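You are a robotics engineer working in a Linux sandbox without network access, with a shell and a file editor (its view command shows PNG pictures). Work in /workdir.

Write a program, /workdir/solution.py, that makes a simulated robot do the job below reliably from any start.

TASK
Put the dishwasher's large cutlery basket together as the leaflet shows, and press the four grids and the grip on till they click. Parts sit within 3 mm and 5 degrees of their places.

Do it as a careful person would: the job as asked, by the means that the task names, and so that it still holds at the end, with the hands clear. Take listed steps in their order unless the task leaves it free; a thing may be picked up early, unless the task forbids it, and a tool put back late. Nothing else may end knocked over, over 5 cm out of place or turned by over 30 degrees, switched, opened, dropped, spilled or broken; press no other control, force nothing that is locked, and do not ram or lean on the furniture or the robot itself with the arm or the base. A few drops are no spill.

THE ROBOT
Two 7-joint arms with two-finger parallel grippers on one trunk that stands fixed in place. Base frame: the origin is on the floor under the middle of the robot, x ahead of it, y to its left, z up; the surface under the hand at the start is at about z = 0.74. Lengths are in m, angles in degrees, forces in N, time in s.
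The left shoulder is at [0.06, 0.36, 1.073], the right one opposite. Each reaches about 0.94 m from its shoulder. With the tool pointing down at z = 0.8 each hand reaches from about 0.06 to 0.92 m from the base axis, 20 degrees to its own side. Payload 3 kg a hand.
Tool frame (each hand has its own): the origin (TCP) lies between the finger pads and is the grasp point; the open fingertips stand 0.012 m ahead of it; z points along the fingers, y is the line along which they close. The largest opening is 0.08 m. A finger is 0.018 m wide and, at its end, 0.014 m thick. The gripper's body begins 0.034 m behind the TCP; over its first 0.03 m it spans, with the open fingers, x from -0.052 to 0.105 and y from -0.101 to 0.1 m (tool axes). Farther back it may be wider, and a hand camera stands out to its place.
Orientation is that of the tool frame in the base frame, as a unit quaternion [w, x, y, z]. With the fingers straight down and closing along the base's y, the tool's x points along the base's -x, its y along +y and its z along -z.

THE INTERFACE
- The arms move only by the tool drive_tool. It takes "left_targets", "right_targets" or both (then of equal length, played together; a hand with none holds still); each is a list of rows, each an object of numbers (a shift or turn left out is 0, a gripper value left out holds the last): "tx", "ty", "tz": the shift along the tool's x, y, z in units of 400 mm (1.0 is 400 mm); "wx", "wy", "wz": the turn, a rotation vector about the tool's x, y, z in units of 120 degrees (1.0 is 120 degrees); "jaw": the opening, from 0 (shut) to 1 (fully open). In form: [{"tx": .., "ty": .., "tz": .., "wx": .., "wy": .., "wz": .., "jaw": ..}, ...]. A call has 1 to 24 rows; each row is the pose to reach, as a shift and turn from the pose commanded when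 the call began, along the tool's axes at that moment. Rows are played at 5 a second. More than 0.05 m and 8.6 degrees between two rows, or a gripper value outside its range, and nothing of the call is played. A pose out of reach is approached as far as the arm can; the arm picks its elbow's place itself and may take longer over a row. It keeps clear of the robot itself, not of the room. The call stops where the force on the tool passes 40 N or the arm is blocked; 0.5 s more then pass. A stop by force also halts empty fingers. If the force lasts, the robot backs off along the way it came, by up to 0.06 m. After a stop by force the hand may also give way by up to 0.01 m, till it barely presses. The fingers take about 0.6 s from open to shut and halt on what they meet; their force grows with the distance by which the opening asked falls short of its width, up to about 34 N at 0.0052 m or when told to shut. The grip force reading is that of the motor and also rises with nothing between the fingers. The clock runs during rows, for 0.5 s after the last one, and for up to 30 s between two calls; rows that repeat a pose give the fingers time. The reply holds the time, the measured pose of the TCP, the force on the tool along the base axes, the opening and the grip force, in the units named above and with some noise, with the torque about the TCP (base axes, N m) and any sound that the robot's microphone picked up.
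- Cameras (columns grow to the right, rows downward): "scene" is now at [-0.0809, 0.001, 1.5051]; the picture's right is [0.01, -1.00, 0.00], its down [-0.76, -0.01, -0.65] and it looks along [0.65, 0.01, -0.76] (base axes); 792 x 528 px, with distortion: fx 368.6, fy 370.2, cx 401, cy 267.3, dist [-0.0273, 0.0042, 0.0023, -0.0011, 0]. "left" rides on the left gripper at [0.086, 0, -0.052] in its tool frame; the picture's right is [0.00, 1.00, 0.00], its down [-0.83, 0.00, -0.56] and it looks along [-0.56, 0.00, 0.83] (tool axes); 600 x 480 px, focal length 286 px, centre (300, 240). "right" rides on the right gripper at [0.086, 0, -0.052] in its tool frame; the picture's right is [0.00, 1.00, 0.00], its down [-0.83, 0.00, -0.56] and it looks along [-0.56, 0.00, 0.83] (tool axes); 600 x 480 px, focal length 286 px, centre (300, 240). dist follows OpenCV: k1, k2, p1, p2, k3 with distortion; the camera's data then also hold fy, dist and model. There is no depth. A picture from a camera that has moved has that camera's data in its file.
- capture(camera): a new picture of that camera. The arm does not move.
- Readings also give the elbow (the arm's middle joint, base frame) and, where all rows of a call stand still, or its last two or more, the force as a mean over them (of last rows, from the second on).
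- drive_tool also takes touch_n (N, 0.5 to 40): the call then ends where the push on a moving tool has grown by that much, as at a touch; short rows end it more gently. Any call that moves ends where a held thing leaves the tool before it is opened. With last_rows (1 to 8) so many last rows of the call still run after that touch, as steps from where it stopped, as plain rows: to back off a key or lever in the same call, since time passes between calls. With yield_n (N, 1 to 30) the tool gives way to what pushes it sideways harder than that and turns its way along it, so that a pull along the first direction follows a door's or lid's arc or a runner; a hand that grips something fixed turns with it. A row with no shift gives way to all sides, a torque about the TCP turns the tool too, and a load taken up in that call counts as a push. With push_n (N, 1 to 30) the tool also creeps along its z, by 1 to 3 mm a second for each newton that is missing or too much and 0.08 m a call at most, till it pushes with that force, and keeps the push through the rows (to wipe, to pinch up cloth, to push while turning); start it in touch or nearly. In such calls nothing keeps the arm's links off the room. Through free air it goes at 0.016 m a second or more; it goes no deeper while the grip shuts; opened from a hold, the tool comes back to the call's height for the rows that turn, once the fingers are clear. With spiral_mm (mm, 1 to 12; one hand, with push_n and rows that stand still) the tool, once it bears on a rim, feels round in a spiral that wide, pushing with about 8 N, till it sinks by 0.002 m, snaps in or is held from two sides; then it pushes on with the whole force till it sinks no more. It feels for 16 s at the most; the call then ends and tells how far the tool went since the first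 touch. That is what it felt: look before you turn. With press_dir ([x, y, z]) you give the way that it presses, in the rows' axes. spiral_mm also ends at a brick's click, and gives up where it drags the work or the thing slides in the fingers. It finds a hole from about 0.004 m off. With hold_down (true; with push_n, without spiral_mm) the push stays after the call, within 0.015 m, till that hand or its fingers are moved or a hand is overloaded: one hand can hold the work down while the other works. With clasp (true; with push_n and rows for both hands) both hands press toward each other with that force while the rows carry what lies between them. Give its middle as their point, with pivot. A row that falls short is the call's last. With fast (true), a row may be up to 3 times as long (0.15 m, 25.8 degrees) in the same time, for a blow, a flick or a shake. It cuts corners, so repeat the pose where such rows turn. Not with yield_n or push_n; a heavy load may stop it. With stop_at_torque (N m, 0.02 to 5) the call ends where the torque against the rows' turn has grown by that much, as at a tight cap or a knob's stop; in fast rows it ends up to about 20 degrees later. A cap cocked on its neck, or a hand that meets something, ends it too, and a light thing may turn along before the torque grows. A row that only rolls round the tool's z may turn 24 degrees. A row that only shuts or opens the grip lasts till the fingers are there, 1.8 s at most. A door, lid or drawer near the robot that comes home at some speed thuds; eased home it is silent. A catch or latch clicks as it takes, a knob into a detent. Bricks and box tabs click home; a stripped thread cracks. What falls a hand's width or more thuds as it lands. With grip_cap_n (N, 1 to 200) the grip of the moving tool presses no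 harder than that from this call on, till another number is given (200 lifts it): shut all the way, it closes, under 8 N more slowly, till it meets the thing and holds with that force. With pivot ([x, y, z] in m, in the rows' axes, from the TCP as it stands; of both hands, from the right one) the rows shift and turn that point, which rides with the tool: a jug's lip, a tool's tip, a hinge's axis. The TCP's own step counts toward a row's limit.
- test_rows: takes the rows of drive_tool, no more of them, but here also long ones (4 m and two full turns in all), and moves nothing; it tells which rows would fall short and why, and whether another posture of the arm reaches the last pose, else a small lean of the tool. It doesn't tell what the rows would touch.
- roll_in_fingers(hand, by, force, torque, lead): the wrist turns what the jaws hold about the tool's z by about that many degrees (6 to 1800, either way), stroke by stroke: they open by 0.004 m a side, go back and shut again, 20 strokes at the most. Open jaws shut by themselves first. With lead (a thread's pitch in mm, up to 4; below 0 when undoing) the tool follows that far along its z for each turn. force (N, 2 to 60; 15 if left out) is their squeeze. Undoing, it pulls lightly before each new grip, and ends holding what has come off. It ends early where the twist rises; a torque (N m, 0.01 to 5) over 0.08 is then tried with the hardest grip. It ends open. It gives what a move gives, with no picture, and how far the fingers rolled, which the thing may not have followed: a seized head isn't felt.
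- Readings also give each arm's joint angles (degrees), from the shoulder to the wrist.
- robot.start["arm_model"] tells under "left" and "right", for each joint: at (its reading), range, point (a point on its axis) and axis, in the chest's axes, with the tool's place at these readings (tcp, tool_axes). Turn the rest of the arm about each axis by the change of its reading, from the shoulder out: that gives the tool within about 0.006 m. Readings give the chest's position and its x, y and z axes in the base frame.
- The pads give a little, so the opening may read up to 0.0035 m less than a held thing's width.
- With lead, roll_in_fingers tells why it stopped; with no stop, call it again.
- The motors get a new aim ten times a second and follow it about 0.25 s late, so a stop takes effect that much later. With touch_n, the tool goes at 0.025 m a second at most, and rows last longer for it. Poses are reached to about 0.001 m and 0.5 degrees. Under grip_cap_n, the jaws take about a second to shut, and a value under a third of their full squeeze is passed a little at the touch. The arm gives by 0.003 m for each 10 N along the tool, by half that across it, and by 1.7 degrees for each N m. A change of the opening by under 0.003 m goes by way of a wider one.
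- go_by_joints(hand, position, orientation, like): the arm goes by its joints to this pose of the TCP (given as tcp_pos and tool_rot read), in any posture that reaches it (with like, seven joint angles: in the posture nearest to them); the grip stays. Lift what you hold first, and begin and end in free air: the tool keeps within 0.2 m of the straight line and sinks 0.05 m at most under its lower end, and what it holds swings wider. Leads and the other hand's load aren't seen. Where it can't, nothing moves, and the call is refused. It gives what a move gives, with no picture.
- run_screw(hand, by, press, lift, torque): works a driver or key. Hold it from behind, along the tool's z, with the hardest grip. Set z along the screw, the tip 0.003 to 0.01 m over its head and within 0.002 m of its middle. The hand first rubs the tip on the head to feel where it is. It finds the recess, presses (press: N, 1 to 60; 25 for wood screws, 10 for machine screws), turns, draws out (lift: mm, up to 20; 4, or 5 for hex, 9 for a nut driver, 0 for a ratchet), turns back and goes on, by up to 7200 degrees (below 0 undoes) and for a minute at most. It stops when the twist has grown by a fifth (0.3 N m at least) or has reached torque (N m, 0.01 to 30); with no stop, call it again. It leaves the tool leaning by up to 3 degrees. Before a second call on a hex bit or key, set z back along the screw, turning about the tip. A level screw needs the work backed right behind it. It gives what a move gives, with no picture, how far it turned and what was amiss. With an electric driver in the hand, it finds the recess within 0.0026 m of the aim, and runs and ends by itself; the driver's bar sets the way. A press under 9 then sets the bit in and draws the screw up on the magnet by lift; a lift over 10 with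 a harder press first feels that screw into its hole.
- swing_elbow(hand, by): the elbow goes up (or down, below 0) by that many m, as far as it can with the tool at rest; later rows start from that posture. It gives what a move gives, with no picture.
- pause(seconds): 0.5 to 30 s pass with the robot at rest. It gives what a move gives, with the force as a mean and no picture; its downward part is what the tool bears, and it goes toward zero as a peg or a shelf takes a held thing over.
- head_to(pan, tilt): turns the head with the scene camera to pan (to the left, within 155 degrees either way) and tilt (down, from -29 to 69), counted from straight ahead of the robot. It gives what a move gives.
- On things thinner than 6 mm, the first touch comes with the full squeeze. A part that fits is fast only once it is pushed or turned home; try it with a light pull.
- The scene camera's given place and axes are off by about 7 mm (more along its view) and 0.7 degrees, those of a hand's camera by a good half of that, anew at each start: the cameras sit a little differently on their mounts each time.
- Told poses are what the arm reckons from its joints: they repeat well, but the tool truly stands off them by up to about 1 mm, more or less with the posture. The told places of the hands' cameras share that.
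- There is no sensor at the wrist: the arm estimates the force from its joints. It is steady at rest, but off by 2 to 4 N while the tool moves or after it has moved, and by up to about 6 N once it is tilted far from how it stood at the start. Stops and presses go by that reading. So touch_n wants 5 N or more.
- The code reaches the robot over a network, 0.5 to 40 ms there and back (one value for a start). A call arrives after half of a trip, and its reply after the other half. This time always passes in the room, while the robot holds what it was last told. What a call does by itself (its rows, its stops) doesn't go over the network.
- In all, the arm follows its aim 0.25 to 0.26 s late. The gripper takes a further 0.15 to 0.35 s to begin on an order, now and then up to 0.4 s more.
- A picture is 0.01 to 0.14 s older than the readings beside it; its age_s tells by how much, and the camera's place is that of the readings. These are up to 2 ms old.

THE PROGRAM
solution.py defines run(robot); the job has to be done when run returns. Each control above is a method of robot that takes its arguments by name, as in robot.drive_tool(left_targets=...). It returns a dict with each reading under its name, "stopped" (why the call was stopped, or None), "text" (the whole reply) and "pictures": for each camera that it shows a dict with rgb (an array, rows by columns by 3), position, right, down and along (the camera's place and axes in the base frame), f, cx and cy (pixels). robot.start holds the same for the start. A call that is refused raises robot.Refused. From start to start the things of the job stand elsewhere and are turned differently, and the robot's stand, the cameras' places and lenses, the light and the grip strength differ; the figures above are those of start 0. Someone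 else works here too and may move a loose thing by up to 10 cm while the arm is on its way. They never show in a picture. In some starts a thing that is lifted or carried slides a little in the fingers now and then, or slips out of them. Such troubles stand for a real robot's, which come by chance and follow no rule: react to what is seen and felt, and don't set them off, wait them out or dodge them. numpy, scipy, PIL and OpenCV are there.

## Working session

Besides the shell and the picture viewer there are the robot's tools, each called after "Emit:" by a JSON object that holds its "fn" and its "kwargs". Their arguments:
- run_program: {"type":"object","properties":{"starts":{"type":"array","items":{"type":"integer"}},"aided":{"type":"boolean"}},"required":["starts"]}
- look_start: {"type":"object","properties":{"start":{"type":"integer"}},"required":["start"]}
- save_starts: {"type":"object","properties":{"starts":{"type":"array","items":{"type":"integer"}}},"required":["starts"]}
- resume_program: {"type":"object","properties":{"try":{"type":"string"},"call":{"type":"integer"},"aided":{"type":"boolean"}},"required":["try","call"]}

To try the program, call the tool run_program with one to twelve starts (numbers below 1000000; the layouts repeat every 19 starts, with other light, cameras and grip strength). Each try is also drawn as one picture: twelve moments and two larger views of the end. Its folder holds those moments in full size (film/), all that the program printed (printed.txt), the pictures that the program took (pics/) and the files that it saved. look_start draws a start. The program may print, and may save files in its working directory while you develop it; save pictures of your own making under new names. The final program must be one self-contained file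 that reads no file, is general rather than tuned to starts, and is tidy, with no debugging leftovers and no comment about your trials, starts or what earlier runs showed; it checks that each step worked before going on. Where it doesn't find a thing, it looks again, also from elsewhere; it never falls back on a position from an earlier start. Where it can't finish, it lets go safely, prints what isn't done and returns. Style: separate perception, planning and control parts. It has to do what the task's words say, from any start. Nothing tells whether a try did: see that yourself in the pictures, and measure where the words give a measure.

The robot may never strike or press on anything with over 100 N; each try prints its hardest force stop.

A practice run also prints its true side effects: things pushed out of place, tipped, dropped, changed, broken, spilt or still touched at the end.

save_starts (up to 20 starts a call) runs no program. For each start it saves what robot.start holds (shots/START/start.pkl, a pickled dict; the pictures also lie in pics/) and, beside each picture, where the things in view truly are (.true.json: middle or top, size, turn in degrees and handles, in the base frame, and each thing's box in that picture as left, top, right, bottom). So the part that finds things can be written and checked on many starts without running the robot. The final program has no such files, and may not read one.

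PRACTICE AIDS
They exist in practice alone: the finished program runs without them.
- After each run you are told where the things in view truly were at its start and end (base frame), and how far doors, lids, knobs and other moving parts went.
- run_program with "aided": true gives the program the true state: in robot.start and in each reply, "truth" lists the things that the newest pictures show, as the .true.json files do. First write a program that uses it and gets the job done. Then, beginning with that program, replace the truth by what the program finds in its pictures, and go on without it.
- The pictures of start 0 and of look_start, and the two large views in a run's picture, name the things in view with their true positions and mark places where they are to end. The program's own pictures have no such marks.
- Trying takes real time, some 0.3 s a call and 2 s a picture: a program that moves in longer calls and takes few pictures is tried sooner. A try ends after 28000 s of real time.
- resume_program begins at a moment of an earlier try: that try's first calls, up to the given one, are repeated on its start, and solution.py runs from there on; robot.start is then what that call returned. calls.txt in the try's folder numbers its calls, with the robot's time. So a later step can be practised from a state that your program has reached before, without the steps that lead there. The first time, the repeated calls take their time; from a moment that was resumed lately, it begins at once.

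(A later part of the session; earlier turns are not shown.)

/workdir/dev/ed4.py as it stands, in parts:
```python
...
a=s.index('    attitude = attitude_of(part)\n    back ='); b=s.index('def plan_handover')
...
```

```bash
cd /workdir; sed -n '/== step 5/,$p' runs/042_start17/log.txt | grep -E "^==|PRINT|  >>|way_up|DROP|confirm|snap|> enter [a-z]* (T|F)|^        gri|T8|T20" | cut -c1-170
```

```text
== step 5 grid call 537 real 3431 cpu 1036
        grid [ 558.2 -330.8  741.8] yaw 40.8 lean 1.8 err [ 0.6  0.2 -2.7] -0.2
        grid [ 715.2 -239.6  742.6] yaw 26.9 lean 3.2 err [ 0.9 -0.3 -1.9] 0.9
        grid [638.4  62.9 741.1] yaw 50.2 lean 3.2 err [-3.  -4.6  1.6] 0.2
        grid [752.6 -54.  742. ] yaw 2.9 lean 0.4 err [-3.5 -4.   2.5] -0.1
  >> pick grid [638.4  62.9 741.1] yaw 50.2 lean 3.2 err [-3.  -4.6  1.6] 0.2
  > confirm 0.5s True grid [640.5  67.4 738.9] yaw 49.6 lean 0.7 err [-0.4 -0.5 -0.6] -0.4
  > confirm 0.9s True grid [641.2  67.9 738.7] yaw 49.7 lean 0.0 err [ 0.2 -0.1 -0.8] -0.3
   551 r t=1507 n=9 p=[641.4  68.5 764.2] y=50 l=0 F=[-0.  2.  0.] g=24.8 T8 [-106  -74  124   64   62]
DROP 5 0 13
PRINT Trying again: the grid slipped out of the right hand.
== step 5 grid call 556 real 3480 cpu 1039
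  >> trace grid [641.7  67.2 892.5] yaw 49.7 lean 0.0 err [  0.7  -0.8 153. ] -0.3
        grid [640.6  68.5 737.3] yaw 49.7 lean 0.0 err [-0.4 -1.5 -2.2] -0.3
  > confirm 1.0s True grid [640.4  68.5 738.5] yaw 49.6 lean 0.6 err [-0.4 -1.5 -1. ] -0.4
  >> pick grid [640.4  68.5 738.5] yaw 49.6 lean 0.6 err [-0.4 -1.5 -1. ] -0.4
  > confirm 0.3s True grid [640.9  68.5 738.7] yaw 49.6 lean 0.9 err [ 0.1 -1.5 -0.8] -0.4
  > confirm 0.8s True grid [641.5  68.6 737.8] yaw 49.6 lean 0.3 err [ 0.6 -1.4 -1.7] -0.4
   576 r t=1548 n=9 p=[641.7  67.6 764.3] y=49 l=0 F=[-1.  1.  1.] g=24.8 T8 [ 15  60  28 -32  50]
        grid [484.3 -20.4 893.3] yaw 100.7 lean 0.7 err [ 0.3 -0.3 -1.2] -0.3
   586 r t=1581 n=12 p=[484.8 -20.5 864.4] y=100 l=0 F=[0. 1. 1.] g=4.4 T8 [-10  27  48 -33  38]
   587 r t=1584 n=11 p=[483.8 -21.1 849.1] y=100 l=1 F=[-1.  2.  1.] g=4.4 T8 heard: snap stopped in row 11 (right hand): the force on the tool changed by as much as was 
  > enter grid True [ 0.31  0.33  0.13  0.13  0.11 -0.02]
== step 6 grid call 589 real 3605 cpu 1071
  >> pick grid [ 715.2 -239.6  742.6] yaw 26.9 lean 3.2 err [ 0.9 -0.3 -1.9] 0.9
  > confirm 0.4s True grid [ 713.9 -241.4  743.2] yaw 26.1 lean 0.7 err [-0.1 -1.6 -1.3] 0.1
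  > confirm 0.8s True grid [ 714.1 -241.1  743.4] yaw 26.2 lean 1.4 err [ 0.1 -1.4 -1.1] 0.2
   598 r t=1598 n=9 p=[ 713.9 -242.3  768.5] y=26 l=1 F=[-1.  1.  1.] g=25.2 T8 [-14  50  26 -29  41]
        grid [424.1 -31.  890.4] yaw 100.4 lean 0.2 err [ 0.1  0.1 -1.1] 0.4
   608 r t=1633 n=12 p=[421.4 -31.7 865.7] y=100 l=1 F=[-1.  0.  1.] g=4.4 T8 [-14  20  54 -30  34]
   609 r t=1636 n=11 p=[422.  -32.3 849.7] y=100 l=1 F=[-0.  1.  1.] g=4.4 T8 heard: snap stopped in row 11 (right hand): the force on the tool changed by as much as was 
  > enter grid True [ 0.1  -0.12  0.36 -0.03  0.18 -0.01]
== step 7 grid call 611 real 3694 cpu 1098
  >> pick grid [ 558.2 -330.8  741.8] yaw 40.8 lean 1.8 err [ 0.6  0.2 -2.7] -0.2
  > confirm 0.4s True grid [ 557.7 -331.6  742.5] yaw 40.9 lean 1.7 err [ 0.1 -0.6 -2. ] -0.1
  > confirm 0.9s True grid [ 557.5 -331.4  743.4] yaw 40.8 lean 1.9 err [-0.1 -0.3 -1.1] -0.2
   620 r t=1650 n=9 p=[ 558.1 -330.5  769.5] y=41 l=2 F=[-0.  2.  1.] g=24.8 T8 [-40  36  38 -47  30]
        grid [457.2 124.6 893.1] yaw 100.3 lean 0.3 err [ 1.2 -0.5 -1.4] 0.3
   632 r t=1686 n=12 p=[457.  124.  865.5] y=100 l=0 F=[-0.  1.  2.] g=4.4 T8 [  3  45  53 -45  52]
   633 r t=1689 n=11 p=[457.6 124.8 849.5] y=100 l=0 F=[-1.  2.  1.] g=4.4 T8 heard: snap stopped in row 11 (right hand): the force on the tool changed by as much as was 
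  > enter grid True [-0.1  -0.54  0.2   0.19  0.38  0.04]
== step 8 grid call 635 real 3792 cpu 1118
  >> pick grid [752.6 -54.  742. ] yaw 2.9 lean 0.4 err [-3.5 -4.   2.5] -0.1
  > confirm 0.5s True grid [756.7 -51.  738. ] yaw 3.3 lean 0.4 err [ 0.7 -1.  -1.5] 0.3
  > confirm 0.7s True grid [756.8 -51.1 737.9] yaw 3.3 lean 0.3 err [ 0.7 -1.1 -1.6] 0.3
   645 r t=1705 n=9 p=[756.7 -50.9 764.1] y=3 l=0 F=[-1.  1.  0.] g=25.2 T8 [  8  67  26 -30  56]
DROP 8 4 20
PRINT Trying again: the grid slipped out of the right hand.
== step 8 grid call 650 real 3817 cpu 1119
  >> trace grid [653.5  -3.6 892.3] yaw 30.8 lean 0.4 err [169.5  16.5  66.8] -69.2
        grid [711.6 -28.  737.8] yaw 14.1 lean 0.4 err [ 0.7 -0.9 -1.7] 0.1
  > confirm 1.0s True grid [711.8 -28.  738.6] yaw 14.1 lean 0.1 err [ 0.8 -1.  -0.9] 0.1
  >> pick grid [711.8 -28.  738.6] yaw 14.1 lean 0.1 err [ 0.8 -1.  -0.9] 0.1
  > confirm 0.4s True grid [711.3 -27.5 738.7] yaw 14.2 lean 0.1 err [ 0.3 -0.5 -0.8] 0.2
  > confirm 0.9s True grid [711.2 -27.8 738.1] yaw 14.1 lean 0.2 err [ 0.3 -0.8 -1.4] 0.1
   667 l t=1741 n=9 p=[711.3 -27.8 763.9] y=14 l=0 F=[-1. -1.  3.] g=24.8 T8 [ 44  65 -20  24  54]
        grid [394.9 113.8 893.3] yaw -80.0 lean 0.5 err [-0.1 -1.3 -1.2] -0.0
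   677 l t=1759 n=12 p=[395.4 113.6 864.1] y=-80 l=0 F=[-1.  0.  3.] g=4.4 T8 [ 54   2 -17   2  24]
   678 l t=1762 n=11 p=[395.  113.1 848.6] y=-80 l=0 F=[-1. -1.  5.] g=4.4 T8 heard: snap stopped in row 11 (left hand): the force on the tool changed by as much as was a
  > enter grid True [-0.41 -0.19  0.05 -0.16  0.46 -0.13]
== step 9 grip call 680 real 3902 cpu 1137
        grip [ 776.3 -401.8  741.5] yaw 14.7 lean 6.3 err [ 4.5 -1.9 -2.6] -0.3
  >> pick grip [ 776.3 -401.8  741.5] yaw 14.7 lean 6.3 err [ 4.5 -1.9 -2.6] -0.3
  > confirm 0.3s True grip [ 774.4 -402.6  740.1] yaw 13.9 lean 3.3 err [ 2.7 -3.2 -3.9] -1.1
  > confirm 0.5s True grip [ 772.5 -400.8  743.6] yaw 14.8 lean 3.5 err [ 0.6 -1.4 -0.4] -0.2
   692 r t=1777 n=9 p=[ 772.1 -399.3  759.1] y=15 l=4 F=[-0. -0.  1.] g=33.6 T8 [-21  58  24 -32  49]
DROP 9 14 22
PRINT Trying again: the grip slipped out of the right hand.
== step 9 grip call 699 real 3936 cpu 1139
  >> trace grip [480.5 -10.5 892.9] yaw 89.5 lean 0.7 err [-291.6  388.5  148.9] 74.5
        grip [441.5 -19.2 861.3] yaw -170.9 lean 5.8 err [-90.6  42.  121.3] -63.9
        grip [539.3 -61.7 741.2] yaw 73.7 lean 22.7 err [4.3 1.2 0.6] 0.7
  > confirm 0.5s True grip [438.8 -16.7 858.2] yaw -169.9 lean 0.3 err [-93.1  45.3 118.2] -62.9
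  > way_up grip [438.9 -16.7 874.2] yaw -169.9 lean 179.7 err [-93.1  45.3 118.2] -62.9 {'centre': [0.532, -0.062, 0.748], 'yaw': 73.0, 'tilt': 0} [137, 148, 138, 110, 96
  >> pick grip [438.9 -16.7 874.2] yaw -169.9 lean 179.7 err [-93.1  45.3 118.2] -62.9
  > confirm 0.2s True grip [417.9 -22.6 872.4] yaw -170.2 lean 179.8 err [-114.    39.4  116.4] -63.2
  > confirm 0.6s True grip [436.7 -33.5 868.9] yaw -169.8 lean 179.9 err [-95.4  28.5 112.9] -62.8
   714 r t=1812 n=9 p=[436.3 -33.4 871.1] y=100 l=20 F=[-0.  0.  1.] g=79.6 T8 [-6 14 44 24 19]
PRINT Trying again: the fingers didn't get hold of the grip.
== step 9 grip call 717 real 3977 cpu 1150
  >> pick grip [436.7 -33.5 868.9] yaw -169.8 lean 179.9 err [-95.4  28.5 112.9] -62.8
  > confirm 0.2s True grip [436.3 -18.4 867.5] yaw -169.5 lean 179.6 err [-95.8  43.5 111.5] -62.5
  > confirm 0.9s True grip [439.4 -27.7 863.6] yaw -169.4 lean 179.4 err [-92.7  34.3 107.6] -62.4
   726 r t=1832 n=9 p=[440.  -27.2 866.4] y=101 l=20 F=[-0.  1.  0.] g=79.2 T8 [-8 17 46 20 19]
PRINT Trying again: the fingers didn't get hold of the grip.
== step 9 grip call 729 real 4008 cpu 1159
  >> pick grip [439.4 -27.7 863.6] yaw -169.4 lean 179.4 err [-92.7  34.3 107.6] -62.4
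  > confirm 0.3s True grip [445.8 -37.9 862.7] yaw -167.3 lean 176.2 err [-85.7  24.2 106.7] -60.3
  > confirm 0.7s True grip [452.9 -51.6 861.1] yaw -169.0 lean 177.5 err [-78.8  10.5 105.1] -62.0
   740 l t=1861 n=9 p=[453.2 -51.9 861.5] y=-169 l=3 F=[-1.  0.  2.] g=34.4 T8 [ 61  22 -14   4  32]
PRINT Trying again: the fingers didn't get hold of the grip.
== step 9 grip call 743 real 4050 cpu 1170
  >> pick grip [452.9 -51.6 861.1] yaw -169.0 lean 177.5 err [-78.8  10.5 105.1] -62.0
  > confirm 0.3s True grip [445.5 -45.  858.6] yaw -168.8 lean 177.7 err [-86.1  17.1 102.6] -61.8
  > confirm 0.7s False grip [445.5 -45.  858.6] yaw -168.8 lean 177.7 err [-86.1  17.1 102.6] -61.8
PRINT Trying again: a grip isn't where it was.
== step 9 grip call 749 real 4080 cpu 1182
  >> trace grip [445.5 -45.  858.6] yaw -168.8 lean 177.7 err [-86.1  17.1 102.6] -61.8
        grip [411.6 -27.2 861.3] yaw 9.7 lean 13.3 err [-120.2   33.   121.1] -63.3
  > confirm 0.5s True grip [413.2 -25.1 856.7] yaw 10.7 lean 1.0 err [-118.7   36.9  116.7] -62.3
  > way_up grip [413.5 -25.1 872.7] yaw 10.7 lean 179.0 err [-118.7   36.9  116.7] -62.3 {'centre': [0.532, -0.062, 0.748], 'yaw': 73.0, 'tilt': 0} [152, 155, 130, 105, 9
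  >> pick grip [413.5 -25.1 872.7] yaw 10.7 lean 179.0 err [-118.7   36.9  116.7] -62.3
  > confirm 0.2s True grip [415.7 -21.8 870.8] yaw 11.7 lean 176.7 err [-116.8   40.2  114.8] -61.3
  > confirm 0.9s False grip [415.7 -21.8 870.8] yaw 11.7 lean 176.7 err [-116.8   40.2  114.8] -61.3
PRINT Trying again: a grip isn't where it was.
== step 9 grip call 764 real 4123 cpu 1193
  >> trace grip [415.7 -21.8 870.8] yaw 11.7 lean 176.7 err [-116.8   40.2  114.8] -61.3
        grip [407.1 -25.2 861.3] yaw 11.4 lean 4.6 err [-124.5   36.3  121.3] -61.6
  > confirm 0.5s True grip [409.6 -23.6 857.6] yaw 10.4 lean 0.9 err [-122.2   38.5  117.6] -62.6
  > way_up grip [409.9 -23.5 873.6] yaw 10.4 lean 179.1 err [-122.2   38.5  117.6] -62.6 {'centre': [0.532, -0.062, 0.748], 'yaw': 73.0, 'tilt': 0} [114, 107, 104, 100, 9
  >> pick grip [409.9 -23.5 873.6] yaw 10.4 lean 179.1 err [-122.2   38.5  117.6] -62.6
  > confirm 0.3s True grip [415.1 -22.6 872.8] yaw 9.3 lean 178.5 err [-116.7   39.4  116.8] -63.7
  > confirm 0.6s True grip [434.  -36.9 872.3] yaw 1.1 lean 171.3 err [-96.8  25.2 116.4] -71.9
   779 r t=1936 n=9 p=[433.7 -36.2 874.5] y=92 l=22 F=[0. 1. 0.] g=79.6 T8 [-10  14  49  10   1]
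PRINT Trying again: the fingers didn't get hold of the grip.
== step 9 grip call 782 real 4159 cpu 1204
  >> pick grip [434.  -36.9 872.3] yaw 1.1 lean 171.3 err [-96.8  25.2 116.4] -71.9
  > confirm 0.2s False grip [434.  -36.9 872.3] yaw 1.1 lean 171.3 err [-96.8  25.2 116.4] -71.9
PRINT Trying again: a grip isn't where it was.
== step 9 grip call 785 real 4171 cpu 1210
  >> trace grip [434.  -36.9 872.3] yaw 1.1 lean 171.3 err [-96.8  25.2 116.4] -71.9
        grip [432.3 -22.5 861. ] yaw 9.8 lean 9.1 err [-99.4  38.3 120.9] -63.2
  > confirm 0.5s True grip [441.  -17.3 853.8] yaw 9.7 lean 0.1 err [-91.1  44.7 113.8] -63.3
  > way_up grip [439.6  -9.5 861.8] yaw 9.7 lean 90.0 err [-91.1  44.7 113.8] -63.3 {'centre': [0.532, -0.062, 0.748], 'yaw': 73.0, 'tilt': 0} [152, 127, 95, 89, 86, 86, 
  >> pick grip [439.6  -9.5 861.8] yaw 9.7 lean 90.0 err [-91.1  44.7 113.8] -63.3
  > confirm 0.2s True grip [445.2  -7.2 860.4] yaw 7.3 lean 90.0 err [-85.7  46.9 112.4] -65.7
  > confirm 0.8s True grip [458.5 -20.6 861. ] yaw 10.8 lean 90.0 err [-72.   33.5 113. ] -62.2
   800 r t=1968 n=9 p=[460.3 -28.7 873. ] y=101 l=20 F=[-1.  1.  2.] g=79.2 T8 [-86 -24 123  65  42]
PRINT Trying again: the fingers didn't get hold of the grip.
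== step 9 grip call 803 real 4205 cpu 1220
  >> pick grip [458.5 -20.6 861. ] yaw 10.8 lean 90.0 err [-72.   33.5 113. ] -62.2
  > confirm 0.2s True grip [452.6  -5.9 857.7] yaw 11.6 lean 90.0 err [-77.7  48.2 109.7] -61.4
  > confirm 0.9s True grip [446.1 -16.4 853.1] yaw 10.9 lean 90.0 err [-84.4  37.7 105.1] -62.1
   812 r t=1988 n=9 p=[447.8 -24.1 864.7] y=101 l=20 F=[-1.  1.  0.] g=79.6 T8 [-85 -24 124  67  40]
PRINT Trying again: the fingers didn't get hold of the grip.
== step 9 grip call 815 real 4233 cpu 1228
  >> pick grip [446.1 -16.4 853.1] yaw 10.9 lean 90.0 err [-84.4  37.7 105.1] -62.1
  > confirm 0.2s False grip [446.1 -16.4 853.1] yaw 10.9 lean 90.0 err [-84.4  37.7 105.1] -62.1
PRINT Trying again: a grip isn't where it was.
== step 9 grip call 818 real 4252 cpu 1236
  >> trace grip [446.1 -16.4 853.1] yaw 10.9 lean 90.0 err [-84.4  37.7 105.1] -62.1
        grip [531.5 -63.7 741.5] yaw 73.2 lean 3.2 err [-0.2 -1.4  1.5] 0.2
  > confirm 0.5s True grip [532.2 -61.3 739.4] yaw 72.6 lean 1.9 err [ 0.3  0.9 -0.6] -0.4
  > way_up grip [524.7 -58.7 747.4] yaw 72.6 lean 90.0 err [ 0.3  0.9 -0.6] -0.4 {'centre': [0.532, -0.062, 0.748], 'yaw': 73.0, 'tilt': 0} [144, 172, 184, 183, 180, 180,
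  >> drag grip [524.7 -58.7 747.4] yaw 72.6 lean 90.0 err [ 0.3  0.9 -0.6] -0.4
  > confirm 0.2s False grip [ 508.4 -116.2  747.4] yaw 72.6 lean 90.0 err [-14.9 -52.6  -0.6] 1.6
PRINT FAILED 9 a grip isn't where it was
PRINT done
PRINT calls 838 pics 176 sim 2066 real 4377 cpu 1314 blocked 35
```

```bash
cd /workdir; sed -n '/== step 5/,$p' runs/042_start6/log.txt | grep -E "^==|PRINT|  >>|way_up|DROP|confirm|snap|^        gri|T8|T20|T6" | grep -v "^==" | cut -c1-150 | head -90
```

```text
        grid [ 514.6 -316.2  741. ] yaw 47.3 lean 5.1 err [ 0.5  0.8 -1.5] 0.3
        grid [ 579.5 -153.2  738.5] yaw 127.8 lean 0.1 err [ 1.5  0.8 -1. ] -0.2
        grid [ 691.4 -457.9  742.2] yaw 80.1 lean 3.0 err [ 1.7  0.2 -1.3] 0.1
        grid [725.  -65.5 741.9] yaw 173.5 lean 1.2 err [-2.9 -1.8  2.4] 0.5
  >> pick grid [ 514.6 -316.2  741. ] yaw 47.3 lean 5.1 err [ 0.5  0.8 -1.5] 0.3
  > confirm 0.4s True grid [ 513.6 -316.3  742. ] yaw 47.3 lean 5.6 err [-0.6  0.8 -0.6] 0.3
  > confirm 0.9s True grid [ 513.7 -316.2  742. ] yaw 47.2 lean 5.5 err [-0.5  0.8 -0.6] 0.2
   201 r t=417 n=9 p=[ 510.9 -315.9  768.2] y=47 l=5 F=[-1.  0.  1.] g=24.8 T8 [  0  23   3 -15   5]
DROP 5 9 14
PRINT Trying again: the grid slipped out of the right hand.
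  >> trace grid [486.3 -43.4 892.4] yaw 28.0 lean 0.2 err [-91.7 110.6 152.9] 80.0
        grid [ 516.5 -167.8  744.4] yaw 14.5 lean 11.3 err [0.6 1.5 3.7] 0.5
  > confirm 1.1s True grid [ 515.8 -167.9  745.6] yaw 14.5 lean 11.7 err [-0.   1.5  4.9] 0.5
  >> pick grid [725.  -65.5 741.9] yaw 173.5 lean 1.2 err [-2.9 -1.8  2.4] 0.5
  > confirm 0.5s True grid [727.5 -62.7 738.8] yaw 173.0 lean 0.1 err [-0.5  1.3 -0.7] -0.0
  > confirm 1.0s True grid [727.4 -62.7 738.5] yaw 173.0 lean 0.3 err [-0.7  1.2 -1. ] 0.0
   224 r t=456 n=9 p=[727.2 -62.2 764. ] y=-7 l=0 F=[-0.  1.  0.] g=25.4 T8 [  6  60  24 -27  49]
        grid [483.1 -41.6 888.1] yaw -152.4 lean 0.8 err [-0.8  1.5 -0.4] -0.4
   234 r t=474 n=11 p=[483.9 -43.2 868.7] y=28 l=1 F=[-0.  1.  1.] g=4.0 T8 [ -6  21  42 -25  35]
   235 r t=477 n=12 p=[484.4 -43.8 852.4] y=28 l=0 F=[1. 1. 1.] g=4.0 T8 heard: snap stopped in row 12 (right hand): the force on the tool changed by 
  >> pick grid [ 691.4 -457.9  742.2] yaw 80.1 lean 3.0 err [ 1.7  0.2 -1.3] 0.1
  > confirm 0.6s True grid [ 688.4 -457.1  743.3] yaw 80.4 lean 0.0 err [-0.6  0.9 -0.2] 0.4
  > confirm 1.2s True grid [ 688.4 -457.7  743. ] yaw 80.4 lean 0.3 err [-0.6  0.3 -0.5] 0.4
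   246 r t=492 n=9 p=[ 688.8 -457.4  769.1] y=80 l=0 F=[2. 0. 2.] g=25.4 T8 [-36  47  29 -34  38]
        grid [452.8  13.2 892.2] yaw 28.1 lean 1.1 err [-1.   1.1 -0.3] 0.1
   256 r t=510 n=12 p=[455.8  11.8 866. ] y=28 l=1 F=[0. 0. 1.] g=4.3 T8 [  1  24  41 -28  37]
   257 r t=513 n=11 p=[454.7  11.8 850. ] y=28 l=1 F=[1. 1. 1.] g=4.3 T8 heard: snap stopped in row 11 (right hand): the force on the tool changed by 
  >> pick grid [ 515.8 -167.9  745.6] yaw 14.5 lean 11.7 err [-0.   1.5  4.9] 0.5
  > confirm 0.5s True grid [ 514.4 -168.1  748.3] yaw 14.2 lean 11.7 err [-1.2  1.3  7.6] 0.2
  > confirm 1.6s False grid [ 514.4 -168.1  748.3] yaw 14.2 lean 11.7 err [-1.2  1.3  7.6] 0.2
PRINT Trying again: a grid isn't where it was.
  >> trace grid [ 514.4 -168.1  748.3] yaw 14.2 lean 11.7 err [-1.2  1.3  7.6] 0.2
        grid [ 517.3 -166.7  744.1] yaw 14.3 lean 10.4 err [1.6 2.4 3.3] 0.3
  > confirm 1.2s True grid [ 515.6 -167.4  746.6] yaw 14.5 lean 11.3 err [-0.1  1.9  5.8] 0.5
  >> pick grid [ 515.6 -167.4  746.6] yaw 14.5 lean 11.3 err [-0.1  1.9  5.8] 0.5
  > confirm 0.5s True grid [ 514.5 -168.5  748.2] yaw 14.4 lean 11.6 err [-1.1  0.9  7.5] 0.4
  > confirm 1.1s True grid [ 514.8 -168.2  747.6] yaw 14.3 lean 11.3 err [-0.9  1.2  6.8] 0.3
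   280 r t=551 n=9 p=[ 513.5 -163.   777.3] y=104 l=11 F=[0. 0. 3.] g=49.8 T8 stopped in row 9 (right hand): the force on the tool changed by as much 
PRINT Trying again: the fingers didn't get hold of the grid.
  >> pick grid [ 514.8 -168.2  747.6] yaw 14.3 lean 11.3 err [-0.9  1.2  6.8] 0.3
  > confirm 0.5s True grid [ 514.9 -168.7  749. ] yaw 14.1 lean 11.5 err [-0.7  0.7  8.3] 0.1
  > confirm 1.4s False grid [ 514.9 -168.7  749. ] yaw 14.1 lean 11.5 err [-0.7  0.7  8.3] 0.1
PRINT Trying again: a grid isn't where it was.
  >> trace grid [ 514.9 -168.7  749. ] yaw 14.1 lean 11.5 err [-0.7  0.7  8.3] 0.1
        grid [ 513.9 -163.8  767.3] yaw 14.2 lean 167.8 err [-0.4  0.7  2.1] 0.2
  > confirm 1.1s True grid [ 514.3 -163.5  766.2] yaw 14.4 lean 168.4 err [-0.   1.1  1. ] 0.4
  >> drag grid [ 579.5 -153.2  738.5] yaw 127.8 lean 0.1 err [ 2.5  0.8 -1. ] 0.8
   297 r t=607 n=17 p=[ 612.  -159.9  761.9] y=30 l=0 F=[1. 1. 2.] g=0.0 T6 stopped in row 14 (right hand): the force on the tool changed by as much a
  > confirm 0.5s True grid [ 588.9 -153.8  738.9] yaw 127.4 lean 0.1 err [-0.1  1.2 -0.6] -0.6
PRINT Trying again: the grid had to be dragged into the open.
  >> pick grid [ 588.9 -153.8  738.9] yaw 127.4 lean 0.1 err [-0.1  1.2 -0.6] -0.6
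  > confirm 0.5s True grid [ 590.  -154.3  738.3] yaw 127.4 lean 0.4 err [ 1.   0.6 -1.2] -0.6
  > confirm 0.9s True grid [ 590.  -154.9  737.8] yaw 127.4 lean 0.3 err [ 1.   0.2 -1.7] -0.6
   313 l t=625 n=9 p=[ 589.9 -154.3  764.3] y=-52 l=8 F=[ 2. -2.  1.] g=24.8 T8 [ 50  64 -10   9  62]
DROP 7 1 18
PRINT Trying again: the grid slipped out of the left hand.
  >> trace grid [ 592.9 -140.2  891.9] yaw 134.1 lean 0.5 err [  4.   14.9 152.4] 6.1
        grid [ 584.2 -149.1  760. ] yaw -56.7 lean 178.8 err [ 0.   2.  -4.5] -0.7
  > confirm 1.1s True grid [ 584.6 -149.8  758.3] yaw -56.5 lean 179.7 err [ 0.7  1.2 -6.2] -0.5
  >> drag grid [ 514.3 -163.5  766.2] yaw 14.4 lean 168.4 err [ 2.  11.1  2. ] -5.6
   349 l t=735 n=17 p=[ 495.2 -192.6  772.1] y=-50 l=0 F=[ 2. -1.  3.] g=0.0 T6 stopped in row 15 (left hand): the force on the tool changed by as muc
  > confirm 0.5s False grid [ 484.4 -163.1  766.2] yaw 14.4 lean 168.4 err [-25.9   3.5   2. ] -9.6
PRINT Trying again: a grid isn't where it was.
  >> trace grid [ 484.4 -163.1  766.2] yaw 14.4 lean 168.4 err [-25.9   3.5   2. ] -9.6
        grid [ 513.6 -167.2  744.1] yaw 23.8 lean 1.6 err [2.2 1.8 4.6] -0.2
  > confirm 1.2s True grid [ 511.6 -167.8  745.7] yaw 23.7 lean 0.4 err [0.5 1.2 6.2] -0.3
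  >> pick grid [ 511.6 -167.8  745.7] yaw 23.7 lean 0.4 err [0.5 1.2 6.2] -0.3
  > confirm 0.4s True grid [ 510.9 -167.6  747.1] yaw 23.7 lean 0.7 err [-0.   1.3  7.6] -0.3
  > confirm 0.9s True grid [ 511.1 -167.8  746.7] yaw 23.6 lean 0.3 err [0.2 1.1 7.2] -0.4
   371 r t=772 n=9 p=[ 511.5 -167.9  777.5] y=114 l=0 F=[0. 0. 3.] g=50.2 T8 stopped in row 9 (right hand): the force on the tool changed by as much a
PRINT Trying again: the fingers didn't get hold of the grid.
  >> pick grid [ 511.1 -167.8  746.7] yaw 23.6 lean 0.3 err [0.2 1.1 7.2] -0.4
  > confirm 0.4s True grid [ 510.8 -167.2  746.5] yaw 23.5 lean 0.3 err [-1.1  0.8  7. ] -0.5
  > confirm 1.1s True grid [ 511.8 -167.6  745.7] yaw 23.8 lean 1.0 err [-0.4  0.6  6.2] -0.2
   381 r t=787 n=9 p=[ 511.5 -168.4  779.7] y=-66 l=19 F=[-2.  1.  2.] g=50.2 T8 stopped in row 9 (right hand): the force on the tool changed by as mu
PRINT Trying again: the fingers didn't get hold of the grid.
  >> pick grid [ 511.8 -167.6  745.7] yaw 23.8 lean 1.0 err [-0.4  0.6  6.2] -0.2
  > confirm 0.5s True grid [ 511.4 -166.9  746.8] yaw 23.4 lean 0.2 err [-0.6  1.1  7.3] -0.6
  > confirm 0.9s True grid [ 511.6 -166.8  746.8] yaw 23.8 lean 0.3 err [-0.4  1.2  7.3] -0.2
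   391 r t=799 n=9 p=[ 512.7 -167.   780.1] y=-66 l=28 F=[-1.  3.  1.] g=50.2 T8 stopped in row 9 (right hand): the force on the tool changed by as mu
PRINT Trying again: the fingers didn't get hold of the grid.
  >> pick grid [ 511.6 -166.8  746.8] yaw 23.8 lean 0.3 err [-0.4  1.2  7.3] -0.2
  > confirm 0.5s True grid [ 512.8 -167.4  746.5] yaw 23.5 lean 0.6 err [0.8 0.5 7. ] -0.5
PRINT Trying again: no grasp takes the grid to its place.
  >> drag grid [ 584.6 -149.8  758.3] yaw -56.5 lean 179.7 err [ 0.7  1.2 -6.2] -0.5
   403 r t=837 n=17 p=[ 581.3 -183.2  762.7] y=30 l=0 F=[-1.  1.  1.] g=0.0 T6 stopped in row 14 (right hand): the force on the tool changed by as muc
  > confirm 0.5s True grid [ 574.  -159.6  761.3] yaw -58.0 lean 179.2 err [-2.1  0.3 -3.2] -0.0
PRINT Trying again: the grid had to be dragged into the open.
  >> pick grid [ 574.  -159.6  761.3] yaw -58.0 lean 179.2 err [-2.1  0.3 -3.2] -0.0
  > confirm 0.4s True grid [ 576.9 -159.8  759.6] yaw -57.9 lean 179.6 err [ 0.9  0.3 -4.9] 0.1
```

```bash
cd /workdir; sed -n '1,/== step 5/p' runs/042_start17/log.txt | sed -n '/DROP/,$p' | grep -E "PRINT|  >>|DROP|confirm|> enter [a-z]* (T|F)|^        div|T8|T20|T6" | cut -c1-150 | head -42;  sed -n '1,/== step 5/p' runs/042_start17/log.txt | sed -n '/DROP/,$p' | grep -E "PRINT|  >>|DROP|confirm|> enter [a-z]* (T|F)|^        div|T8|T20|T6" | cut -c1-150 | grep -B8 -m1 "enter divider True"
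```

```text
DROP 1 10 22
PRINT Trying again: the divider slipped out of the left hand.
  >> trace divider [543.9 203.2 892.4] yaw 35.9 lean 0.2 err [ -86.2 -205.7  148.4] -42.1
        divider [562.1 224.5 742. ] yaw 36.8 lean 90.6 err [-0.5 -0.7  0.6] -0.2
  > confirm 2.2s True divider [563.  224.2 740.8] yaw 36.7 lean 90.3 err [ 0.3 -1.  -0.4] -0.3
  >> pick divider [745.6 496.7 743.4] yaw 78.5 lean 0.7 err [ 0.1 -0.3 -0.6] 0.5
  > confirm 1.2s True divider [745.8 495.3 743.9] yaw 77.8 lean 0.1 err [-0.2 -1.6 -0.1] -0.2
  > confirm 1.7s True divider [746.  495.5 743.5] yaw 78.0 lean 0.1 err [ 0.1 -1.4 -0.5] -0.0
   97 l t=269 n=9 p=[745.5 496.1 826.9] y=78 l=0 F=[-1. -0.  2.] g=22.8 T8 [  9  47 -25  24  48]
        divider [479.2  15.3 892.9] yaw 11.2 lean 0.5 err [-0.5 -0.7 -0.1] 0.2
   107 l t=302 n=12 p=[479.5  15.2 922.6] y=11 l=0 F=[ 0. -1.  4.] g=2.4 T8 [48 11 -8  2 40]
   108 l t=306 n=17 p=[479.5  15.4 845.2] y=11 l=0 F=[-2.  0.  3.] g=2.4 T8 [46 21 -7  5 30]
  > enter divider True [ -0.15   0.26 -18.24   0.2    0.17  -0.1 ]
  >> pick divider [631.6 408.5 742.2] yaw 78.8 lean 0.2 err [ 1.8 -0.5 -1.8] 0.8
  > confirm 1.2s True divider [630.1 408.3 742.9] yaw 78.0 lean 0.1 err [ 0.2 -0.6 -1.1] 0.0
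  > confirm 2.0s True divider [629.9 408.2 742.8] yaw 78.0 lean 0.4 err [ 0.1 -0.6 -1.2] -0.0
   121 l t=339 n=9 p=[629.9 408.8 826.6] y=78 l=1 F=[-0.  0.  3.] g=23.2 T8 [ 21  30 -26  22  34]
        divider [416.8   3.9 893. ] yaw 10.9 lean 0.6 err [-0.5 -0.5  1. ] -0.1
   131 l t=371 n=12 p=[418.4   3.6 922.3] y=11 l=1 F=[-1. -0.  2.] g=2.4 T8 [50  6 -5  2 38]
   132 l t=374 n=17 p=[417.2   2.8 843.8] y=11 l=1 F=[-0. -0.  2.] g=2.4 T8 [53 16 -7  6 28]
  > enter divider True [  1.11  -0.13 -17.59  -0.07  -0.11  -0.02]
  >> pick divider [724.4 388.4 743.3] yaw 78.1 lean 0.8 err [ 0.8 -0.6 -0.7] 0.1
  > confirm 1.2s True divider [725.4 390.4 742.9] yaw 78.5 lean 1.4 err [ 1.5  0.8 -1.2] 0.5
  > confirm 2.8s True divider [722.6 392.1 742.3] yaw 77.8 lean 1.7 err [-0.5  1.7 -1.8] -0.2
   145 l t=407 n=9 p=[722.8 390.1 826.5] y=78 l=2 F=[-1. -0.  1.] g=22.8 T8 [ 23  43 -28  25  44]
        divider [463.8  84.4 893.6] yaw 11.2 lean 1.8 err [ 0.2 -0.4 -1.4] 0.2
   155 l t=425 n=12 p=[465.1  85.9 922.9] y=10 l=1 F=[-0. -0.  2.] g=2.4 T8 [ 49   3 -15   0  36]
   156 l t=429 n=17 p=[464.2  86.4 844.5] y=10 l=2 F=[-2. -1.  2.] g=2.4 T8 [ 52  14 -16   8  24]
  > enter divider True [ -0.08   0.3  -17.94   0.33   0.07  -0.13]
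  >> pick divider [615.6 153.7 740.3] yaw -143.3 lean 89.7 err [ 0.3 -1.  -0.4] -0.3
  > confirm 1.0s True divider [615.7 154.7 742. ] yaw -143.4 lean 90.1 err [0.4 0.  0.9] -0.4
  > confirm 2.5s True divider [615.9 154.2 742.4] yaw -143.5 lean 90.5 err [ 0.7 -0.4  1. ] -0.5
   172 r t=469 n=9 p=[598.6 178.5 752.1] y=127 l=1 F=[-1.  0.  2.] g=67.2 T8 stopped in row 9 (right hand): the force on the tool changed by as much a
  >> hand_over
   181 l t=483 n=9 p=[ 421.    30.9 1019.7] y=0 l=46 F=[-1.  1.  3.] g=32.8 T8 [ 18 -13  18  74  41]
        divider [400.6  73.  892.8] yaw -169.4 lean 0.4 err [ 1.  -0.9 -0.2] -0.4
   194 l t=527 n=12 p=[402.3  74.5 923.4] y=11 l=0 F=[1. 2. 3.] g=2.4 T8 [ 2 -4 39  4 35]
   195 l t=529 n=17 p=[402.8  74.  914.7] y=11 l=0 F=[-1. -1.  1.] g=2.4 T8 stopped in row 4 (left hand): the force on the tool changed by as much as 
  > enter divider False [ -0.05  -0.77 -87.52   0.02   0.22  -0.03]
        divider [400.3  73.3 847.2] yaw -169.6 lean 1.1 err [-0.9 -0.3 -0.8] -0.6
   204 l t=547 n=3 p=[403.   74.6 923.6] y=11 l=1 F=[-0. -1.  1.] g=2.4 T8 [ 2 -4 39  2 35]
   205 l t=548 n=17 p=[403.1  73.3 914.3] y=11 l=2 F=[-2. -1.  3.] g=2.4 T8 stopped in row 5 (left hand): the force on the tool changed by as much as 
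  > confirm 2.2s True divider [563.  224.2 740.8] yaw 36.7 lean 90.3 err [ 0.3 -1.  -0.4] -0.3
  >> pick divider [745.6 496.7 743.4] yaw 78.5 lean 0.7 err [ 0.1 -0.3 -0.6] 0.5
  > confirm 1.2s True divider [745.8 495.3 743.9] yaw 77.8 lean 0.1 err [-0.2 -1.6 -0.1] -0.2
  > confirm 1.7s True divider [746.  495.5 743.5] yaw 78.0 lean 0.1 err [ 0.1 -1.4 -0.5] -0.0
   97 l t=269 n=9 p=[745.5 496.1 826.9] y=78 l=0 F=[-1. -0.  2.] g=22.8 T8 [  9  47 -25  24  48]
        divider [479.2  15.3 892.9] yaw 11.2 lean 0.5 err [-0.5 -0.7 -0.1] 0.2
   107 l t=302 n=12 p=[479.5  15.2 922.6] y=11 l=0 F=[ 0. -1.  4.] g=2.4 T8 [48 11 -8  2 40]
   108 l t=306 n=17 p=[479.5  15.4 845.2] y=11 l=0 F=[-2.  0.  3.] g=2.4 T8 [46 21 -7  5 30]
  > enter divider True [ -0.15   0.26 -18.24   0.2    0.17  -0.1 ]
```

```bash
cd /workdir; sed -n '/== step 4/,/== step 5/p' runs/042_start17/log.txt | grep -E "^        (div|bas)|> enter divider|T8 stopped" | sed -n '4,$p' | awk '/basket/{b=$0} /^        div/{d=$0} /T8 stop/{t=$0} /> enter/{sub(/.*err/,"",b); sub(/.*lean/,"",d); sub(/ g=.*/,"",t); print b,"|",d,"|",t,"|",$4}' | cut -c1-170 | sed -n '1,14p;30,40p'; echo; sed -n '/hand_over/,/== step 5/p' runs/042_start2/log.txt | grep -E "^        (div|bas)|> enter divider|T8 stopped" | cut -c1-130 | head -24
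```

```text
 |  |    195 l t=529 n=17 p=[402.8  74.  914.7] y=11 l=0 F=[-1. -1.  1.] | False
 [-0.6 -0.8  0. ] -0.5 |  1.1 err [-0.9 -0.3 -0.8] -0.6 |    205 l t=548 n=17 p=[403.1  73.3 914.3] y=11 l=2 F=[-2. -1.  3.] | False
 [-0.7 -1.2  0. ] -0.4 |  1.3 err [-0.2 -0.2 -1.1] -0.1 |    214 l t=585 n=17 p=[400.3  73.5 914.6] y=10 l=0 F=[-1.  0.  4.] | False
 [-0.5 -1.   0. ] -0.4 |  0.4 err [-0.2 -0.4 -0.3] -0.0 |    223 l t=615 n=17 p=[405.6  74.5 915.1] y=11 l=1 F=[ 1. -0.  3.] | False
 [-0.4 -1.3  0. ] -0.5 |  1.2 err [-0.3 -0.8 -0.5] 0.0 |    233 l t=635 n=17 p=[404.2  72.3 914.3] y=11 l=2 F=[-0. -2.  3.] | False
 [-0.6 -1.   0. ] -0.4 |  0.8 err [-0.2 -0.2 -0.8] -0.2 |    242 l t=670 n=17 p=[402.   74.7 914.8] y=11 l=0 F=[-2. -3.  2.] | False
 [-1.2 -1.3  0. ] -0.4 |  0.4 err [-0.5 -1.  -0.3] -0.0 |    252 l t=708 n=17 p=[402.5  73.3 914.8] y=11 l=1 F=[-1.  0.  1.] | False
 [-0.4 -1.4  0. ] -0.4 |  1.5 err [-1.  -1.5 -0.3] -1.3 |    262 l t=727 n=17 p=[403.1  73.9 914. ] y=12 l=3 F=[-2. -1.  4.] | False
 [-0.4 -1.1  0. ] -0.4 |  1.5 err [ 0.7 -0.8 -1.2] -0.3 |    271 l t=763 n=17 p=[400.8  73.2 914.6] y=10 l=1 F=[-2.  1.  3.] | False
 [-0.4 -1.2  0. ] -0.4 |  0.5 err [-0.6 -0.8  1. ] -0.8 |    280 l t=792 n=17 p=[406.1  74.7 915.1] y=11 l=1 F=[-2.  0.  3.] | False
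 [-0.6 -1.2  0. ] -0.4 |  1.5 err [-0.5 -0.8 -0.8] -0.5 |    290 l t=812 n=17 p=[403.1  72.1 914.2] y=11 l=3 F=[-1. -0.  3.] | False
 [-0.6 -1.4  0. ] -0.5 |  1.3 err [ 0.3 -0.8 -0.7] -0.0 |    299 l t=845 n=17 p=[402.5  75.8 914.6] y=11 l=1 F=[-2. -1.  3.] | False
 [-0.7 -1.2  0. ] -0.4 |  0.5 err [-0.4 -0.6  0. ] -0.4 |    309 l t=879 n=17 p=[402.9  73.3 914.9] y=11 l=2 F=[-3.  0.  5.] | False
 [-0.5 -0.9  0. ] -0.4 |  1.4 err [-0.8 -1.1 -0.3] -1.4 |    319 l t=899 n=17 p=[402.7  74.7 914.1] y=12 l=3 F=[ 0. -2.  4.] | False
 [-0.3 -1.4  0. ] -0.4 |  1.7 err [ 0.4 -0.8 -0.6] 0.2 |    476 l t=1312 n=17 p=[401.7  75.4 914.3] y=11 l=4 F=[-0. -0.  4.] | False
 [-0.5 -1.1  0. ] -0.4 |  0.5 err [-0.1 -0.3  0.2] 0.2 |    484 l t=1341 n=17 p=[402.8  74.  914.2] y=11 l=4 F=[-1. -1.  3.] | False
 [-0.3 -1.   0. ] -0.4 |  1.4 err [-0.6 -0.2 -0.6] -0.2 |    494 l t=1359 n=17 p=[402.7  73.9 914. ] y=10 l=5 F=[-1. -2.  2.] | False
 [-0.8 -1.4  0. ] -0.4 |  1.2 err [-0.3 -0.8  0.2] -0.5 |    505 l t=1392 n=17 p=[401.3  72.4 914.2] y=11 l=4 F=[ 0. -0.  3.] | False
 [-0.5 -1.2  0. ] -0.4 |  0.1 err [ 0.  -0.5 -0.1] -0.4 |    512 l t=1416 n=17 p=[405.1  74.  914.4] y=11 l=4 F=[-2.  0.  3.] | False
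 [-0.1 -1.4  0. ] -0.4 |  1.0 err [-1.9 -2.3 -1. ] -0.8 |    522 l t=1434 n=17 p=[405.   73.9 914.6] y=11 l=4 F=[-1.  0.  3.] | False
 [-0.3 -1.2  0. ] -0.4 |  0.4 err [ 0.3 -2.1 -0.4] -0.9 |    522 l t=1434 n=17 p=[405.   73.9 914.6] y=11 l=4 F=[-1.  0.  3.] | True

        basket [601.2  18.6 740. ] yaw 13.9 lean 0.0 err [ 0.2 -0.4  0. ] -0.1
        divider [629.8  56.2 893. ] yaw 103.4 lean 0.9 err [ 0.5 -0.2 -0. ] -0.6
  > enter divider False [  1.24   0.46 -87.87  -0.12   0.21   0.01]
        basket [601.5  18.3 740. ] yaw 13.9 lean 0.0 err [ 0.5 -0.7  0. ] -0.1
        divider [629.9  57.2 847.1] yaw 104.8 lean 0.4 err [ 1.  -0.5  0.1] -0.2
  > enter divider False [  0.84   0.3  -87.77  -0.02   0.47   0.15]
        basket [601.3  18.6 740. ] yaw 13.9 lean 0.0 err [ 0.3 -0.4  0. ] -0.1
        divider [629.9  58.7 848. ] yaw 103.3 lean 0.3 err [ 0.7 -0.3  0. ] -0.7
  > enter divider False [  0.47   0.67 -88.35   0.13   0.06  -0.02]
        basket [601.1  18.5 740. ] yaw 13.9 lean 0.0 err [ 0.1 -0.5  0. ] -0.1
        divider [629.3  58.5 846. ] yaw 103.8 lean 0.5 err [ 0.2 -0.8  0. ] -0.2
  > enter divider False [ -0.37  -0.27 -88.58   0.41  -0.05   0.03]
        basket [601.3  18.6 740. ] yaw 13.9 lean 0.0 err [ 0.3 -0.4  0. ] -0.1
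        divider [630.6  58.1 847.2] yaw 104.0 lean 0.7 err [ 0.3 -0.4  0.2] 0.0
  > enter divider True [ -0.12   0.14 -17.49  -0.07   0.08  -0.18]
```

```bash
cd /workdir/dev; ls ../runs/042_start17/c*.png | xargs -n1 basename | awk -F'[c_]' '$2>185 && $2<215' | tr '\n' ' '; python3 - <<'E'
import cv2,numpy as np,glob
fs=[f for f in sorted(glob.glob('/workdir/runs/042_start17/c*.png')) if 197<int(f.split('/')[-1][1:4])<204]+[f for f in sorted(glob.glob('/workdir/runs/042_start17/c*.png')) if 149<int(f.split('/')[-1][1:4])<155]
ims=[]
for f in fs[:4]:
    im=cv2.imread(f)[::-1,::-1]
    im=cv2.resize(im[110:390,130:470],None,fx=2.5,fy=2.5,interpolation=cv2.INTER_CUBIC)
    im=np.ascontiguousarray((255*(im/255.)**.7).astype(np.uint8)); cv2.putText(im,f[-14:],(5,20),0,.6,(0,255,255),2); ims.append(im)
while len(ims)<4: ims.append(0*ims[0])
cv2.imwrite('/workdir/pics/a.png',np.vstack([np.hstack(ims[i:i+2]) for i in (0,2)]))
E
```

```text
c191_right.png c192_left.png c201_right.png c202_left.png c210_right.png c211_left.png 
```

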